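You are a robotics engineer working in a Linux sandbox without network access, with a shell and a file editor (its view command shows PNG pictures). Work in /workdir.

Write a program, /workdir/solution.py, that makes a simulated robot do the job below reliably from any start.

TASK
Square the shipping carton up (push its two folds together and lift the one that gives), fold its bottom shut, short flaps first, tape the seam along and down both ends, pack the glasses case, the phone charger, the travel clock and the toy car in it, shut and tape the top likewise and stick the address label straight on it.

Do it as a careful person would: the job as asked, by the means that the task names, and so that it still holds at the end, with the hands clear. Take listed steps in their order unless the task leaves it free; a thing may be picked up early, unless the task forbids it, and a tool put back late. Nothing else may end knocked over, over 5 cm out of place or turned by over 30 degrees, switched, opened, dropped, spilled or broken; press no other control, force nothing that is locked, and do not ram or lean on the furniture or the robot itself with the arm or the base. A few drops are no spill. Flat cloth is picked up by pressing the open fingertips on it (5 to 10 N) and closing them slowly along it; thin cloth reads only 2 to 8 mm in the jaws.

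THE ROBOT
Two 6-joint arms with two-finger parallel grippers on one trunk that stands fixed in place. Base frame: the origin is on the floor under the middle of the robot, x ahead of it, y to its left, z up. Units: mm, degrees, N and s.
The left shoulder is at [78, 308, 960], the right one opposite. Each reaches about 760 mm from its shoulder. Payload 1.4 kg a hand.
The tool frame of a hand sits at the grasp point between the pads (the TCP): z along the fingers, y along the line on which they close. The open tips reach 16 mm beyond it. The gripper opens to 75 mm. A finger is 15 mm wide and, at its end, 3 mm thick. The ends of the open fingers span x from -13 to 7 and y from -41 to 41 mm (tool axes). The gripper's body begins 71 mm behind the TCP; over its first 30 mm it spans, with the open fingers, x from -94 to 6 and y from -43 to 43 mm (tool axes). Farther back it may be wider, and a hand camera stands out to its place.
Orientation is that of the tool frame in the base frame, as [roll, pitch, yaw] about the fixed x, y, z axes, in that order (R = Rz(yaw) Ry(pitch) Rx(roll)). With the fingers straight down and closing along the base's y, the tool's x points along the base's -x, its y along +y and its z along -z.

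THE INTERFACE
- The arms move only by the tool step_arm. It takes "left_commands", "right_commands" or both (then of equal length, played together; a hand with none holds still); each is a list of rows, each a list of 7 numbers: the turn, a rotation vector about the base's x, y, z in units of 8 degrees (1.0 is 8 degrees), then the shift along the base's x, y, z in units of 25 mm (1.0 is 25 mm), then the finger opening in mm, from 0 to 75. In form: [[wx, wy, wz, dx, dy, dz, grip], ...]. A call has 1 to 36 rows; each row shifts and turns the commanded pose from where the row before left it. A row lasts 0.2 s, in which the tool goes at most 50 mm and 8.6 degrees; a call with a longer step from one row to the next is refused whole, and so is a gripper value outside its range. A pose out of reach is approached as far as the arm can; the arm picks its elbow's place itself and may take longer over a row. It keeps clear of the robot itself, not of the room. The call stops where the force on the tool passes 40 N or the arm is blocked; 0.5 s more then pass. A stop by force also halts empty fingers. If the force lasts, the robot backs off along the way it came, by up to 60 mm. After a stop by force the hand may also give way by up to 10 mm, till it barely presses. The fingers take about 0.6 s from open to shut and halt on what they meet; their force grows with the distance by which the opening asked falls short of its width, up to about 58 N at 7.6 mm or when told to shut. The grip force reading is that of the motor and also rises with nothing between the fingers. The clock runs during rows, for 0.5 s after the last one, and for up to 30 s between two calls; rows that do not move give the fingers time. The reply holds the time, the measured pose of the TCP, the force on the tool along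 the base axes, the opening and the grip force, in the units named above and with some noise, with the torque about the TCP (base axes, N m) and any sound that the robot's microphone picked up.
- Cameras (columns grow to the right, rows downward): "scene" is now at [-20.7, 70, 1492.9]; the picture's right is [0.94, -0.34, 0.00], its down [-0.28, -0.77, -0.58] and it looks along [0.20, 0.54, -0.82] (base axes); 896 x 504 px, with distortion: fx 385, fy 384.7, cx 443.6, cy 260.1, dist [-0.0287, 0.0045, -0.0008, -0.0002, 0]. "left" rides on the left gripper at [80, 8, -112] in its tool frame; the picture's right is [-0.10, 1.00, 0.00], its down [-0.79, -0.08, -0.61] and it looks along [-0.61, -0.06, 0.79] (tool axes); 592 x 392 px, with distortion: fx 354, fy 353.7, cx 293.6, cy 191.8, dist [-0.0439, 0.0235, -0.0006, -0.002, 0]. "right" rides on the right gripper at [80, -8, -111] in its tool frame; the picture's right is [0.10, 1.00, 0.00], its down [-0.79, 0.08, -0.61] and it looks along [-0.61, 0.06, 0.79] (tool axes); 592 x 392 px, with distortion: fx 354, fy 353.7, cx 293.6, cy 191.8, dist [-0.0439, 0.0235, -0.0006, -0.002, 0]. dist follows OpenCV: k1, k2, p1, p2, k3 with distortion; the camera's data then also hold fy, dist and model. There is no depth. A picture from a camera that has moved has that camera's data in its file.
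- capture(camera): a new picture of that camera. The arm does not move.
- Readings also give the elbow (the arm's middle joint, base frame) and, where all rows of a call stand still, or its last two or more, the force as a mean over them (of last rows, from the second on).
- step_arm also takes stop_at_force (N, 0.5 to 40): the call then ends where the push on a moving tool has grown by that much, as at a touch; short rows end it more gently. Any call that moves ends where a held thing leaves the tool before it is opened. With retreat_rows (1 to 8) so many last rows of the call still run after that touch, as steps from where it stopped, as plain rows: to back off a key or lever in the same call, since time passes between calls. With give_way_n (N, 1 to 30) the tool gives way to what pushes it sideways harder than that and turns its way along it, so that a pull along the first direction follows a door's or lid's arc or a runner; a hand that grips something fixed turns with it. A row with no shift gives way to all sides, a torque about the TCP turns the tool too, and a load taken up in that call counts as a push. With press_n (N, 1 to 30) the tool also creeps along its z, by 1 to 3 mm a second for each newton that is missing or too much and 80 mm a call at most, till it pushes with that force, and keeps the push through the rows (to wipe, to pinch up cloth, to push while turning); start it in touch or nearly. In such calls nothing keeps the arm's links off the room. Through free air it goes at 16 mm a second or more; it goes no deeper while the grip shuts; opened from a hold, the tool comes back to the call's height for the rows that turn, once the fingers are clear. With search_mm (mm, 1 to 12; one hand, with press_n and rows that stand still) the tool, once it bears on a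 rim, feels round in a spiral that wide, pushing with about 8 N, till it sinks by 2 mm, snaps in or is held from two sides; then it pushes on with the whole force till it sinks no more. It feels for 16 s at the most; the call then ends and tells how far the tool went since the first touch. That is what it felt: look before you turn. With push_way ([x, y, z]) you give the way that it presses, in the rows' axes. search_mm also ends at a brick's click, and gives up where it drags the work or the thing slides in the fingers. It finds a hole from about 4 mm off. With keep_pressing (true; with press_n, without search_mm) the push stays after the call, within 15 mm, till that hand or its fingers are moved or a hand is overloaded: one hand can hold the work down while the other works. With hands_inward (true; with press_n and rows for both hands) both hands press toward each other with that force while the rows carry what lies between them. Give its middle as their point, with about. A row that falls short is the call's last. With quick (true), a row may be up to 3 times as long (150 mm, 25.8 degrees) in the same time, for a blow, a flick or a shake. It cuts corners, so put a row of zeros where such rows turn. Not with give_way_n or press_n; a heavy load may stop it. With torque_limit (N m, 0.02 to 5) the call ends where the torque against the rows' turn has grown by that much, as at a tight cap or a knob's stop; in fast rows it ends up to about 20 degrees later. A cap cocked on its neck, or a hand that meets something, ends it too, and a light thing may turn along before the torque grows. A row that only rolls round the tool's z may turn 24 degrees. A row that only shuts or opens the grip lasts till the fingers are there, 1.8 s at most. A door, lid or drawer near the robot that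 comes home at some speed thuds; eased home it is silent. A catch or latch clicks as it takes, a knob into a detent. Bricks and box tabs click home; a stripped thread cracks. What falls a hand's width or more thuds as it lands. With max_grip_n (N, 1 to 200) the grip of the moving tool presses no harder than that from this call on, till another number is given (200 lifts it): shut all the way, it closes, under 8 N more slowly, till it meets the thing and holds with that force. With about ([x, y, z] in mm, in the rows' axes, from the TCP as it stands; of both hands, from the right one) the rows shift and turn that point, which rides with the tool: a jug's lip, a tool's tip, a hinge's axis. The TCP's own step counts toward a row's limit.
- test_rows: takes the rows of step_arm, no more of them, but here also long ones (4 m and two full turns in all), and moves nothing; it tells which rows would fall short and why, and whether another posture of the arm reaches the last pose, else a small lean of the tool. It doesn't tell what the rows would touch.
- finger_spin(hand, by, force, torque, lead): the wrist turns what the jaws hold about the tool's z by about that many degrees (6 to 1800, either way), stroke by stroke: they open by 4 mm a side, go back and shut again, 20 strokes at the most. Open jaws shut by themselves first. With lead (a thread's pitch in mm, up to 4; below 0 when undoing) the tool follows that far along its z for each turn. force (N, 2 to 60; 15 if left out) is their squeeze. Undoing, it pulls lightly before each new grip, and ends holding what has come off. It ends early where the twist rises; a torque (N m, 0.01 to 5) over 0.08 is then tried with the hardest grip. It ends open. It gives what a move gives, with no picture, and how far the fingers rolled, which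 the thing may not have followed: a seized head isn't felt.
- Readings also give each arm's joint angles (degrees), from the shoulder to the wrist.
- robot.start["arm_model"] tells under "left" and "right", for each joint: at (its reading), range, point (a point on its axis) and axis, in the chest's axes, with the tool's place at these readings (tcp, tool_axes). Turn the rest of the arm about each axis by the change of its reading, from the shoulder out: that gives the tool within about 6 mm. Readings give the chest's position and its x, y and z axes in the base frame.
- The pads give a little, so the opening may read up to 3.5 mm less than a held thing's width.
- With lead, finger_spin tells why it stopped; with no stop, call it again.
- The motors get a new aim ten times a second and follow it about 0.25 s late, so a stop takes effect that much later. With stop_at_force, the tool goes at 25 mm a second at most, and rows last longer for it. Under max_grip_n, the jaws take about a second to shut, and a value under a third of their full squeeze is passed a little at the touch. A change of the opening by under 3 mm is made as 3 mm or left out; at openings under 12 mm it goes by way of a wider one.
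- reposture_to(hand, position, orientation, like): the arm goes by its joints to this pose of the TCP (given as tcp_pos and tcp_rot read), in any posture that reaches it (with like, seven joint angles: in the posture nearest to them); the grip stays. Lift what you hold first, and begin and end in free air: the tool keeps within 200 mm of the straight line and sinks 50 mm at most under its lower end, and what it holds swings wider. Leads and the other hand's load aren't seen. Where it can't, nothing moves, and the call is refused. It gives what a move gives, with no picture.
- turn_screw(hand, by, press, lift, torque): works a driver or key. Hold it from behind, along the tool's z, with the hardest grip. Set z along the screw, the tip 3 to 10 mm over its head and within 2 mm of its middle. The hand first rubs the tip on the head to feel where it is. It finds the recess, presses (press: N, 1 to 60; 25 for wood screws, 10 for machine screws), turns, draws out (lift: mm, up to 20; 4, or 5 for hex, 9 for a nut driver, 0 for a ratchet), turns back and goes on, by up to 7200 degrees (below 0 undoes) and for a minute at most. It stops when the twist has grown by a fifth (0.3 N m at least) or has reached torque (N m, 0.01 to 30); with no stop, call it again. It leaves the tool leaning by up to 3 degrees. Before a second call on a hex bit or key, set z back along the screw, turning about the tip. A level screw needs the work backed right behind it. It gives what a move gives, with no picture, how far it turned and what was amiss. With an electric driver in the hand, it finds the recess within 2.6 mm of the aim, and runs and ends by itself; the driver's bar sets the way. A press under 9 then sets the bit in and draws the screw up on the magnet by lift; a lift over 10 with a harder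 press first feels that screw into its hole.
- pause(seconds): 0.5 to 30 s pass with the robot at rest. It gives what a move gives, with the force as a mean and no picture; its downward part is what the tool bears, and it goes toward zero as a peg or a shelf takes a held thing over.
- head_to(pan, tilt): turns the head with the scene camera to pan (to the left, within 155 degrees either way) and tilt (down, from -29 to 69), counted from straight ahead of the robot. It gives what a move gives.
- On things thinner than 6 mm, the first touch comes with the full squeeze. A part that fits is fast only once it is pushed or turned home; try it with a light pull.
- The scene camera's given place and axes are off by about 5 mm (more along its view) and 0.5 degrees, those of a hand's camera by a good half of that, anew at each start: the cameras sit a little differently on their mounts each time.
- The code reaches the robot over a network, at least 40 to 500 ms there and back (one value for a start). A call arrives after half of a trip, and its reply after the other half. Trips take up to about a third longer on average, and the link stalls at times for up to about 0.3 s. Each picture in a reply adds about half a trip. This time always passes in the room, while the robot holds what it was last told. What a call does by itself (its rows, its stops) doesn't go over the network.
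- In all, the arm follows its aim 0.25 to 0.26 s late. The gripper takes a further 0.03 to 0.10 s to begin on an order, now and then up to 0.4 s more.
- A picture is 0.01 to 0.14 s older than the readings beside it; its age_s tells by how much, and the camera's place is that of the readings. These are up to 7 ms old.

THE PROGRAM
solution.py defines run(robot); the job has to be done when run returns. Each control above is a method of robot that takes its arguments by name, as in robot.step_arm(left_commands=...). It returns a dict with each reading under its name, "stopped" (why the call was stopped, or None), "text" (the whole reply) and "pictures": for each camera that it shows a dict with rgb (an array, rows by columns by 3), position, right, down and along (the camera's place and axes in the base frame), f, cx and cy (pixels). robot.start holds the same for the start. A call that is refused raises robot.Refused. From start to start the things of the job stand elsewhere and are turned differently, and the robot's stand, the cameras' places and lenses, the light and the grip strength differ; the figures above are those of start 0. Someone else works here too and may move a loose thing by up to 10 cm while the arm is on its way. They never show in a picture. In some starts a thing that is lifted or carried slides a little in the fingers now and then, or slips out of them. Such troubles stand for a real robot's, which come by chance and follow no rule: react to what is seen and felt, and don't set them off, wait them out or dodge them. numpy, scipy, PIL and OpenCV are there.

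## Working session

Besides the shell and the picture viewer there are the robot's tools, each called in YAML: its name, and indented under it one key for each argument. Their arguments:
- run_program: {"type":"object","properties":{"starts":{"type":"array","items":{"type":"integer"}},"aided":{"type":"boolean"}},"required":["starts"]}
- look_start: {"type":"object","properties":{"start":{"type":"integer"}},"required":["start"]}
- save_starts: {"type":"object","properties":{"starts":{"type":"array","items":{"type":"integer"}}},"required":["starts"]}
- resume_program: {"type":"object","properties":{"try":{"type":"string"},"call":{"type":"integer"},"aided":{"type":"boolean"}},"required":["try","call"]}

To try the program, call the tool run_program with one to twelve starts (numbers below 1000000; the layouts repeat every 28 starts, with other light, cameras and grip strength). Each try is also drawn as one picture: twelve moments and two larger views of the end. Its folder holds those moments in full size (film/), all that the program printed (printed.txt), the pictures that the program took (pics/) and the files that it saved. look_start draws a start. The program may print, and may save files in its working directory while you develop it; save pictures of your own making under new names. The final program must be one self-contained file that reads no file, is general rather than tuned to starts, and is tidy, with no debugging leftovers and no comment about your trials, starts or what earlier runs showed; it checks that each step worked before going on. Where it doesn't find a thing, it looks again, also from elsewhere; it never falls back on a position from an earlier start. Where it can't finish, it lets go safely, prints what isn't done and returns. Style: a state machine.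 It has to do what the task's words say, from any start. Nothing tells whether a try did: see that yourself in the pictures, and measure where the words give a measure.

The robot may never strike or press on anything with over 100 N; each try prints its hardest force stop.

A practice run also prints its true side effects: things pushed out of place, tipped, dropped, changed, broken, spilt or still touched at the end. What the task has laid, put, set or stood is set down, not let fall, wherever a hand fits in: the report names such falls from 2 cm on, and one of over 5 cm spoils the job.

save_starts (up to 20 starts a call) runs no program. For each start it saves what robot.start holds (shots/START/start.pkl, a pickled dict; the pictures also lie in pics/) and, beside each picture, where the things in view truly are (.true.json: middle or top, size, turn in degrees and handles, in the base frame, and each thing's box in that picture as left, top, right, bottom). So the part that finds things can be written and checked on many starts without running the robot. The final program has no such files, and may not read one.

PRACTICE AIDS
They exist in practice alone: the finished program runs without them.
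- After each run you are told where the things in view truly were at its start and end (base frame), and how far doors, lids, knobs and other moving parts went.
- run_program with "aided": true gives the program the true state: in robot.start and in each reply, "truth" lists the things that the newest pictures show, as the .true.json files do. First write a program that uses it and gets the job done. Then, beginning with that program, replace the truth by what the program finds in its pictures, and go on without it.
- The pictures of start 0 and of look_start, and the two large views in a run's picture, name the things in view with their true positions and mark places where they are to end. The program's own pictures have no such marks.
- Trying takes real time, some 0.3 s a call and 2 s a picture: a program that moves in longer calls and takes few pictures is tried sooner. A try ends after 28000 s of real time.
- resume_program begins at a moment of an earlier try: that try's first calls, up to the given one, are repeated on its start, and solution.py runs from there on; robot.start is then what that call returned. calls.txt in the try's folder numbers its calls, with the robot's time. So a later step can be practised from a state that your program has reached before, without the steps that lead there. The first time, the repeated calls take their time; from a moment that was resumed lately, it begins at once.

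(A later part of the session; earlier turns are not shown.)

```bash
cd /workdir && ls && wc -l src/*.py
```

```text
dev
pics
runs
shots
solution.py
src
start0
  176 src/a_maths.py
  343 src/b_arms.py
   71 src/c_plan.py
  264 src/d_sight.py
  219 src/e_things.py
  202 src/f_moves.py
  188 src/g_job.py
    5 src/z_run.py
 1468 total
```

```bash
cd /workdir && cat src/a_maths.py src/b_arms.py
```

```text
"""Erect, tape, pack, close and label a shipping carton with two soft arms.

The file has five parts: geometry, the arms, sight, the things of the job, and the
state machine that does the job. Units are mm, degrees and N, in the base frame.
"""
import copy
import itertools
import math
from dataclasses import dataclass, field, replace
from functools import cached_property, partial

import cv2
import numpy as np
from scipy.spatial.transform import Rotation

HANDS = ('left', 'right')
SIDE = {'left': 1.0, 'right': -1.0}
OTHER = {'left': 'right', 'right': 'left'}
X, Y, Z = np.eye(3)
NONE = np.zeros(3)
TABLE_TOP = 740.0


class Setback(Exception):
    """A step did not work out; it may be tried again."""


# ---------------------------------------------------------------- geometry

def vec(*values):
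    return np.array(values, float)


def norm(v):
    return np.linalg.norm(v, axis=-1)


def unit(v):
    return v / norm(v)[..., None]


def dot(a, b):
    return (a * b).sum(axis=-1)


def cross(a, b):
    return a[..., [1, 2, 0]] * b[..., [2, 0, 1]] - a[..., [2, 0, 1]] * b[..., [1, 2, 0]]


def sin(angle):
    return np.sin(np.radians(angle))


def cos(angle):
    return np.cos(np.radians(angle))


def atan2(y, x):
    return np.degrees(np.arctan2(y, x))


def wrap(angle, period=360.0):
    return (angle + period / 2) % period - period / 2


def heading(angle):
    return X * cos(angle) + Y * sin(angle)


def bearing(v):
    return atan2(v[1], v[0])


def from_rotvec(w):
    return cv2.Rodrigues(np.radians(w))[0] if w.ndim == 1 else Rotation.from_rotvec(np.radians(w)).as_matrix()


def rotvec(R):
    return np.degrees(Rotation.from_matrix(R).as_rotvec())


def rot(axis, angle):
    return from_rotvec(unit(axis) * angle)


def axes(z, x):
    """The frame whose z is given and whose x comes nearest to the given one."""
    z, x = np.broadcast_arrays(unit(z), x)
    y = unit(cross(z, x))
    return np.stack([cross(y, z), y, z], axis=-1)


def times(R, v):
    return (R @ v[..., None])[..., 0]


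def leaning(toward, lean):
    """Downward, but for a lean toward a level direction."""
    return toward * sin(lean) - Z * cos(lean)


class Blocks:
    """Cuboids, each given by its middle, its axes and half of its sizes."""

    def __init__(self, *blocks):
        self.centre = np.array([block[0] for block in blocks], float).reshape(-1, 3)
        self.R = np.array([block[1] for block in blocks], float).reshape(-1, 3, 3)
        self.half = np.array([block[2] for block in blocks], float).reshape(-1, 3)

    def __add__(self, other):
        blocks = copy.copy(self)
        blocks.centre, blocks.R, blocks.half = (np.concatenate(pair) for pair in (
            (self.centre, other.centre), (self.R, other.R), (self.half, other.half)))
        return blocks

    def placed(self, origin, R):
        blocks = copy.copy(self)
        blocks.centre, blocks.R = origin + self.centre @ R.T, R @ self.R
        return blocks

    def local(self, points):
        flat = points @ self.R.transpose(1, 0, 2).reshape(3, -1)
        return flat.reshape(points.shape[:-1] + (-1, 3)) - np.einsum('bi,bij->bj', self.centre, self.R)

    def world(self, index, points):
        return self.centre[index] + np.einsum('nij,nj->ni', self.R[index], points)

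    def gaps(self, balls):
        """How far each ball (x, y, z, radius) is from the nearest block."""
        points = np.ascontiguousarray(balls[..., :3].reshape(-1, 3).T, np.float32)
        local = self.R.transpose(0, 2, 1).astype(np.float32) @ points
        local -= np.einsum('bi,bij->bj', self.centre, self.R)[..., None].astype(np.float32)
        beyond = np.maximum(abs(local) - self.half[..., None].astype(np.float32), 0)
        return np.sqrt((beyond ** 2).sum(axis=1).min(axis=0, initial=1e6)).reshape(balls.shape[:-1]) - balls[..., 3]

    def depths(self, origin, rays):
        """How far each ray goes till it meets a block."""
        start = self.local(origin)
        speed = self.local(origin + rays) - start + 1e-9
        near = ((-np.sign(speed) * self.half - start) / speed).max(axis=-1)
        far = ((np.sign(speed) * self.half - start) / speed).min(axis=-1)
        return np.where((near < far) & (near > 0), near, 1e5).min(axis=-1, initial=1e5)

    def edge_points(self, spacing):
        """Points along all edges: the block of each, and its place and direction in that block's axes."""
        index, points, along = [], [], []
        for b, half in enumerate(self.half):
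            for axis, signs in itertools.product(range(3), itertools.product((-1, 1), repeat=2)):
                count = round(2 * half[axis] / spacing)
                for k in range(count):
                    points.append(half * (signs[:axis] + ((2 * k + 1) / count - 1,) + signs[axis:]))
                index += [b] * count
                along += [axis] * count
        return np.array(index), np.array(points), np.eye(3)[along]

    def balls(self, spacing=30.0):
        """Tiny balls along the edges, to test these blocks against others."""
        points = self.world(*self.edge_points(spacing)[:2])
        return np.c_[points, np.zeros(len(points))]


def upright(centre, size, yaw=0.0):
    return centre, rot(Z, yaw), vec(*size) / 2


def carried(balls, p, R):
    """Balls given in a tool's axes, with the tool at one pose or many."""
    centres = p[..., None, :] + balls[:, :3] @ np.swapaxes(R, -1, -2)
    return np.concatenate([centres, np.broadcast_to(balls[:, 3:], centres.shape[:-1] + (1,))], axis=-1)


def gaps_between(a, b):
    """For each ball of a, its distance from the nearest of b."""
    p, q = a[..., :3], b[..., :3]
    square = dot(p, p)[..., :, None] + dot(q, q)[..., None, :] - 2 * p @ np.swapaxes(q, -1, -2)
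    return (np.sqrt(abs(square)) - b[..., None, :, 3]).min(axis=-1) - a[..., 3]
# ---------------------------------------------------------------- the arms

UPPER, FORE, FORE_SKEW, WRIST, HAND, CRANK, HUB = 264.0, 252.2, 13.76, 73.9, 166.5, 44.0, 20.0
Q_LOW = vec(-148, -88, 19, -88, 2, -118)
Q_HIGH = vec(173, 118, 175, 88, 178, 118)
STIFFNESS = vec(80, 80, 80, 10, 10, 10)          # N m per radian
SLACK = vec(0.2, 0.7, 0.45, 0.3, 0.4, 0.33)      # friction holds each joint back by so much
LASH = vec(0.17, 0.05, 0, 0.03, 0.05, 0)         # each link trails its motor by so much
TIP = vec(0, 0, 16)
PARKED = vec(-5, -30, 80, 50, 90, 0)

FINGER_BALLS = np.array([(2, 2, 11, 5), (-1, 3, 2, 7), (-4, 5, -10, 10), (-7, 7, -28, 13), (-28, 7, -30, 13),
                         (-10, 10, -54, 16), (-45, 10, -48, 16), (-80, 10, -58, 17)], float)
HAND_BALLS = np.array([(x, y, -88, 19) for x in (-12, -44, -76) for y in (-26, 0, 26)]
                      + [(-44, 0, -125, 32), (-44, 0, -170, 36), (80, 0, -112, 20), (45, 0, -118, 11),
                         (18, 0, -122, 11)], float)
TRUNK = Blocks(upright((35, 0, 875), (250, 820, 40)), upright((-10, 0, 1200), (90, 90, 640)))
TABLE = Blocks(upright((500, 0, TABLE_TOP - 100), (3000, 3000, 200)))


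class Chain:
    """An arm's kinematics, with the faults of its joints' zeros and of its footing."""

    def __init__(self, hand, faults=(0,) * 11):
        faults = np.array(faults, float)
        self.side = SIDE[hand]
        self.zero = faults[:6]
        self.foot = vec(60, 300 * self.side, 960) + faults[6:9]
        self.tilt = from_rotvec(vec(*faults[9:], 0))

    def joints(self, p, R):
        """The joint angles for tool poses; out of reach, the elbow's angle runs on below its range."""
        z, x = R[..., 2] @ self.tilt, R[..., 0] @ self.tilt
        c = (p - self.foot) @ self.tilt - HAND * z - CRANK * x
        radial = unit(c * (1, 1, 0))
        aside = np.degrees(np.arcsin(np.clip(dot(z, cross(Z, radial)), -1, 1)))
        pitch = atan2(dot(z, radial), z[..., 2]) % 360
        under = cos(pitch)[..., None] * radial - sin(pitch)[..., None] * Z
        roll = atan2(dot(cross(under, x), z), dot(under, x))
        out, up = dot(c, radial) - HUB - WRIST * sin(pitch), c[..., 2] - WRIST * cos(pitch)
        span = np.hypot(out, up)
        bend = np.degrees(np.arccos(np.clip((span ** 2 - UPPER ** 2 - FORE ** 2) / (2 * UPPER * FORE), -1, 1)))
        shoulder = atan2(out, up) - atan2(FORE * sin(bend), UPPER + FORE * cos(bend))
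        elbow = bend + FORE_SKEW
        return np.stack([-self.side * atan2(c[..., 1], c[..., 0]), shoulder,
                         elbow - np.maximum(0, span - UPPER - FORE), pitch - shoulder - elbow,
                         90 + self.side * aside, -self.side * roll], axis=-1) - self.zero

    def links(self, q):
        """Shoulder, elbow, wrist and the wrist's centre, the way its motor stands out, and the tool's pose."""
        swing, shoulder, elbow, wrist, aside, roll = np.moveaxis(q + self.zero, -1, 0)[..., None]
        ahead, left, up = self.tilt.T
        radial = cos(swing) * ahead - self.side * sin(swing) * left
        across = cross(up, radial)
        pitch, aside, roll = shoulder + elbow + wrist, self.side * (aside - 90), -self.side * roll
        points = [self.foot + HUB * radial]
        for length, angle in ((UPPER, shoulder), (FORE, shoulder + elbow - FORE_SKEW), (WRIST, pitch)):
            points.append(points[-1] + length * (sin(angle) * radial + cos(angle) * up))
        under = cos(pitch) * radial - sin(pitch) * up
        z = cos(aside) * (sin(pitch) * radial + cos(pitch) * up) + sin(aside) * across
        x = cos(roll) * under + sin(roll) * cross(z, under)
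        return (*points, -under, points[-1] + HAND * z + CRANK * x, np.stack([x, cross(z, x), z], axis=-1))

    def pose(self, q):
        return self.links(q)[-2:]

    def jacobian(self, q):
        """Shift (mm) and turn (rad) of the tool for a radian of each joint."""
        p, R = self.pose(q + np.vstack([np.zeros(6), np.degrees(np.eye(6) * 1e-4)]))
        turn = R[1:] @ R[0].T
        return np.c_[p[1:] - p[0], turn[:, 2, 1], turn[:, 0, 2], turn[:, 1, 0]].T / 1e-4

    def balls(self, q, grip):
        """The arm as balls (x, y, z, radius), from the fingertips back."""
        shoulder, elbow, wrist, centre, out, p, R = self.links(q)
        finger = FINGER_BALLS + vec(0, grip / 2, 0, 0)
        fingers = np.stack([finger, finger * (1, -1, 1, 1)], axis=1).reshape(-1, 4)
        rest = [(centre + 65 * out, 36), (wrist + 45 * out + 0.27 * (centre - wrist), 30)]
        rest += [(wrist + (elbow - wrist) * s, 42) for s in (0, 0.25, 0.5, 0.75, 1)]
        rest += [(elbow + (shoulder - elbow) * s, 42) for s in (0.25, 0.5)]
        rest = np.stack([np.insert(point, 3, radius, axis=-1) for point, radius in rest], axis=-2)
        return np.concatenate([carried(np.vstack([fingers, HAND_BALLS]), p, R), rest], axis=-2)


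@dataclass
class Aim:
    """Where a point of the tool is to be, and with what force it is to push there; near is what it works on."""
    point: np.ndarray
    R: np.ndarray
    at: np.ndarray = field(default_factory=NONE.copy)
    push: np.ndarray = field(default_factory=NONE.copy)
    grip: float = None
    near: Blocks = field(default_factory=Blocks)

    @property
    def tcp(self):
        return self.point - times(self.R, self.at)

    @property
    def wrench(self):
        return np.r_[self.push, cross(self.R @ self.at, self.push)]

    def by(self, shift=NONE, **changes):
        return replace(self, point=self.point + shift, **changes)


@dataclass
class Load:
    """What a hand carries, in the tool's axes."""
    weight: float = 0.0
    centre: np.ndarray = field(default_factory=NONE.copy)
    balls: np.ndarray = field(default_factory=lambda: np.zeros((0, 4)))


class Arm:
    """One arm's state, and the rows that bring its soft joints to an aim."""

    def __init__(self, hand, reply):
        self.hand = hand
        self.nominal = self.chain = Chain(hand)
        self.lag = np.zeros(6)
        self.load = Load()
        self.read(reply)
        self.grip = min(75, round(self.width))
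        self.forget()

    def read(self, reply):
        R = Rotation.from_euler('xyz', reply[self.hand + '_tcp_rot'], degrees=True).as_matrix()
        self.reading = (vec(*reply[self.hand + '_tcp_pos']), R)
        self.q = self.nominal.joints(*self.reading) - self.lag
        self.force = vec(*reply[self.hand + '_force'])
        self.width = reply[self.hand + '_width']

    def here(self, at=NONE):
        p, R = self.chain.pose(self.q)
        return Aim(p + R @ at, R, at)

    def joints(self, aim):
        return self.chain.joints(aim.tcp, aim.R)

    def posture(self, q):
        return Aim(*self.chain.pose(q))

    def balls(self, q, grip=None, load=None):
        balls, load = self.chain.balls(q, max(self.width, self.grip) if grip is None else grip), load or self.load
        if len(load.balls):
            balls = np.concatenate([balls, carried(load.balls, *self.chain.pose(q))], axis=-2)
        return balls

    def forget(self):
        """After a stop the robot commands the pose that the tool has got to."""
        self.aim = self.here()
        self.way = np.zeros(6)
        self.bias = np.zeros(6)
        self.command = self.nominal.pose(self.q + self.lag + self.give(self.q, self.aim.R, np.zeros(6)))

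    def give(self, q, R, wrench):
        """How far the joints yield to the load in the hand and to a push."""
        lift = Z * self.load.weight
        wrench = wrench + np.r_[lift, cross(R @ self.load.centre, lift)]
        if not wrench.any():
            return np.zeros(6)
        return np.degrees(self.chain.jacobian(q).T @ wrench / 1000 / STIFFNESS)

    def rows_needed(self, aim, step, turn):
        return max(norm(aim.tcp - self.aim.tcp) / step, norm(rotvec(aim.R @ self.aim.R.T)) / turn,
                   norm(aim.push - self.aim.push) / 2.5, 1 if aim.grip is None else 1 + abs(aim.grip - self.grip) // 7)

    def rows_to(self, aim, count):
        old, old_grip, rows = self.aim, self.grip, []
        begin, swing = old.tcp + old.R @ aim.at, rotvec(aim.R @ old.R.T)
        last = self.joints(old)
        for s in np.arange(1, count + 1) / count:
            R = from_rotvec(swing * s) @ old.R
            q = self.chain.joints(begin + (aim.point - begin) * s - R @ aim.at, R)
            self.way = np.clip(self.way + (q - last) / 0.15, -1, 1)
            self.lag = np.clip(self.lag + q - last, -LASH, LASH)
            if aim.grip is not None:
                self.grip = old_grip + (aim.grip - old_grip) * s
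            wrench = old.wrench + (aim.wrench - old.wrench) * s
            wanted = q + self.lag + self.bias + SLACK * self.way + self.give(q, R, wrench)
            rows.append(self.row_to(*self.nominal.pose(np.clip(wanted, Q_LOW, Q_HIGH))))
            last = q
        self.aim = replace(aim, grip=None)
        return rows

    def row_to(self, p, R):
        shift, swing = p - self.command[0], rotvec(R @ self.command[1].T)
        share = min(1.0, 49 / max(norm(shift), 1e-9), 8.5 / max(norm(swing), 1e-9))
        self.command = (self.command[0] + shift * share, from_rotvec(swing * share) @ self.command[1])
        return [float(value) for value in (*swing * share / 8, *shift * share / 25, np.clip(self.grip, 0, 75))]

    def correct(self):
        """Shift the command by what the joints have missed, and by their slack where they must turn back."""
        miss = self.joints(self.aim) - self.q
        way = np.sign(miss) * (abs(miss) > 0.06)
        self.bias = np.clip(self.bias + miss * abs(way), -2.0, 2.0)
        self.way = np.where(way * self.way < 0, 0.5 * way, self.way)

    def miss(self):
        return self.here(self.aim.at).point - self.aim.point

    def is_there(self, tolerance):
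        return max(norm(self.miss()), norm(rotvec(self.aim.R @ self.here().R.T))) < tolerance


def joint_room(q):
    """By how much the joint nearest to its end stays clear of it."""
    return np.minimum(q - Q_LOW, Q_HIGH - q).min(axis=-1)


def joint_line(a, b, step):
    return np.linspace(a, b, max(2, math.ceil(abs(b - a).max() / step) + 1))


def find_route(start, goal, is_free):
    """Postures between which straight moves of the joints are free; two trees grow till they meet."""
    if is_free(start, goal):
        return [start, goal]
    rng = np.random.default_rng(0)
    trees = [[[start]], [[goal]]]
    for k in range(500):
        grown, other = trees[k % 2], trees[1 - k % 2]
        target = rng.dirichlet((0.6, 0.6, 0.6)) @ [start, goal, PARKED] + rng.normal(0, 5 + k / 15, 6)
        target = np.clip(target, Q_LOW + 3, Q_HIGH - 3)
        branch = min(grown, key=lambda path: norm(path[-1] - target))
        target = branch[-1] + (target - branch[-1]) * min(1, rng.uniform(8, 50) / norm(target - branch[-1]))
        if not is_free(branch[-1], target):
            continue
        grown.append(branch + [target])
        partner = min(other, key=lambda path: norm(path[-1] - target))
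        if is_free(target, partner[-1]):
            path = (grown[-1] + partner[::-1])[::1 if k % 2 == 0 else -1]
            route, reached = [start], 0
            while reached < len(path) - 1:
                reached = next((j for j in range(len(path) - 1, reached + 1, -1)
                                if is_free(path[reached], path[j])), reached + 1)
                route.append(path[reached])
            return route
    raise Setback('the arm has no free way')


class Body:
    """Both arms."""

    def __init__(self, robot):
        self.robot = robot
        self.arms = {hand: Arm(hand, robot.start) for hand in HANDS}
        self.left, self.right = self.arms.values()
        self.heard = ''

    def take(self, reply):
        for arm in self.arms.values():
            arm.read(reply)
        self.heard += ' '.join(line for line in reply['text'].split('\n') if 'heard' in line)
        return reply

    def move(self, left=None, right=None, step=30.0, turn=6.0, rest=0, **options):
        """Lead the hands through their aims, in time with each other; tell why the robot stopped, if it did."""
        paths = {self.arms[hand]: [path] if isinstance(path, Aim) else list(path)
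                 for hand, path in zip(HANDS, (left, right)) if path}
        rows = {arm: [] for arm in paths}
        for k in range(max(map(len, paths.values()))):
            aims = {arm: path[min(k, len(path) - 1)] for arm, path in paths.items()}
            count = math.ceil(max(arm.rows_needed(aim, step, turn) for arm, aim in aims.items()))
            for arm, aim in aims.items():
                rows[arm] += arm.rows_to(aim, count)
        for arm in rows:
            rows[arm] += [arm.row_to(*arm.command)] * rest
        stopped = None
        for k in range(0, len(rows[arm]), 36):
            part = {arm.hand + '_commands': rows[arm][k:k + 36] for arm in rows}
            reply = self.take(self.robot.step_arm(**part, **options))
            stopped = reply['stopped'] or ('out of reach' if 'out of reach' in reply['text'] else None)
            if stopped:
                break
        if stopped or 'stop_at_force' in options:
            for arm in self.arms.values():
                arm.forget()
        return stopped

    def go(self, **move):
        """A move that must not be stopped."""
        stopped = self.move(**move)
        if stopped:
            raise Setback(f'the arm was stopped ({stopped})')

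    def settle(self, *hands, tolerance=1.2):
        """Bring hands that are in free air exactly to their aims."""
        for _ in range(4):
            astray = [self.arms[hand] for hand in hands if not self.arms[hand].is_there(tolerance)]
            if not astray:
                return
            for arm in astray:
                arm.correct()
            self.go(**{arm.hand: arm.aim for arm in astray})

    def reach(self, tolerance=1.2, step=30.0, **paths):
        self.go(step=step, **paths)
        self.settle(*paths, tolerance=tolerance)

    def feel(self, way, **aims):
        """Press lightly on a surface at each aim; tell by how much it lies off the aim."""
        self.go(step=5, **{hand: aim.by(way * 2, push=way * 4) for hand, aim in aims.items()})
        return {hand: way * dot(self.arms[hand].here(aim.at).point - aim.point, way) for hand, aim in aims.items()}

    def set_grip(self, force=200, **openings):
        for hand, opening in openings.items():
            self.arms[hand].grip = opening
        self.move(rest=2, max_grip_n=force, **{hand: self.arms[hand].aim for hand in openings})

    def clearance(self, obstacles, **postures):
        """For each ball of the arms at these postures, its distance from the obstacles and from the other arm."""
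        balls = {hand: arm.balls(postures.get(hand, arm.q)) for hand, arm in self.arms.items()}
        return np.concatenate([np.minimum((obstacles + TABLE).gaps(balls[hand]),
                                          gaps_between(balls[hand], balls[OTHER[hand]])) for hand in postures], axis=-1)

    def travel(self, obstacles, **goals):
        """Take hands to their goals through free air: together if the straight way is free, else one by one."""
        starts = {hand: self.arms[hand].joints(self.arms[hand].aim) for hand in goals}
        ends = {hand: self.arms[hand].joints(goal) for hand, goal in goals.items()}
        start, end = (np.concatenate(list(postures.values())) for postures in (starts, ends))
        at_start, at_end = self.clearance(obstacles, **starts), self.clearance(obstacles, **ends)

        def is_free(a, b):
            line = joint_line(a, b, 2.0)
            wanted = np.minimum(at_start + 0.7 * norm(line - start)[:, None], at_end + 0.7 * norm(line - end)[:, None])
            found = self.clearance(obstacles, **dict(zip(goals, np.hsplit(line, len(goals)))))
            return bool((found > np.minimum(wanted - 3, 22)).all())

        if len(goals) > 1 and not is_free(start, end):
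            for hand in sorted(goals, key=lambda hand: -self.clearance(Blocks(), **{hand: ends[hand]}).min()):
                self.travel(obstacles, **{hand: goals[hand]})
            return
        route = find_route(start, end, is_free)
        line = np.vstack([joint_line(a, b, 0.3) for a, b in zip(route, route[1:])])
        lines = dict(zip(goals, np.hsplit(line, len(goals))))
        poses = [self.arms[hand].chain.pose(lines[hand]) for hand in goals]
        rows = np.max([np.maximum(norm(np.diff(p, axis=0)) / 40, norm(rotvec(R[1:] @ R[:-1].transpose(0, 2, 1))) / 7.2)
                       for p, R in poses], axis=0).cumsum()
        marks = np.searchsorted(rows, np.arange(0.5, rows[-1] - 0.3))
        self.go(step=48, turn=8.4, **{hand: [*map(self.arms[hand].posture, lines[hand][marks]), goals[hand].by(grip=None)]
                                      for hand in goals})
```

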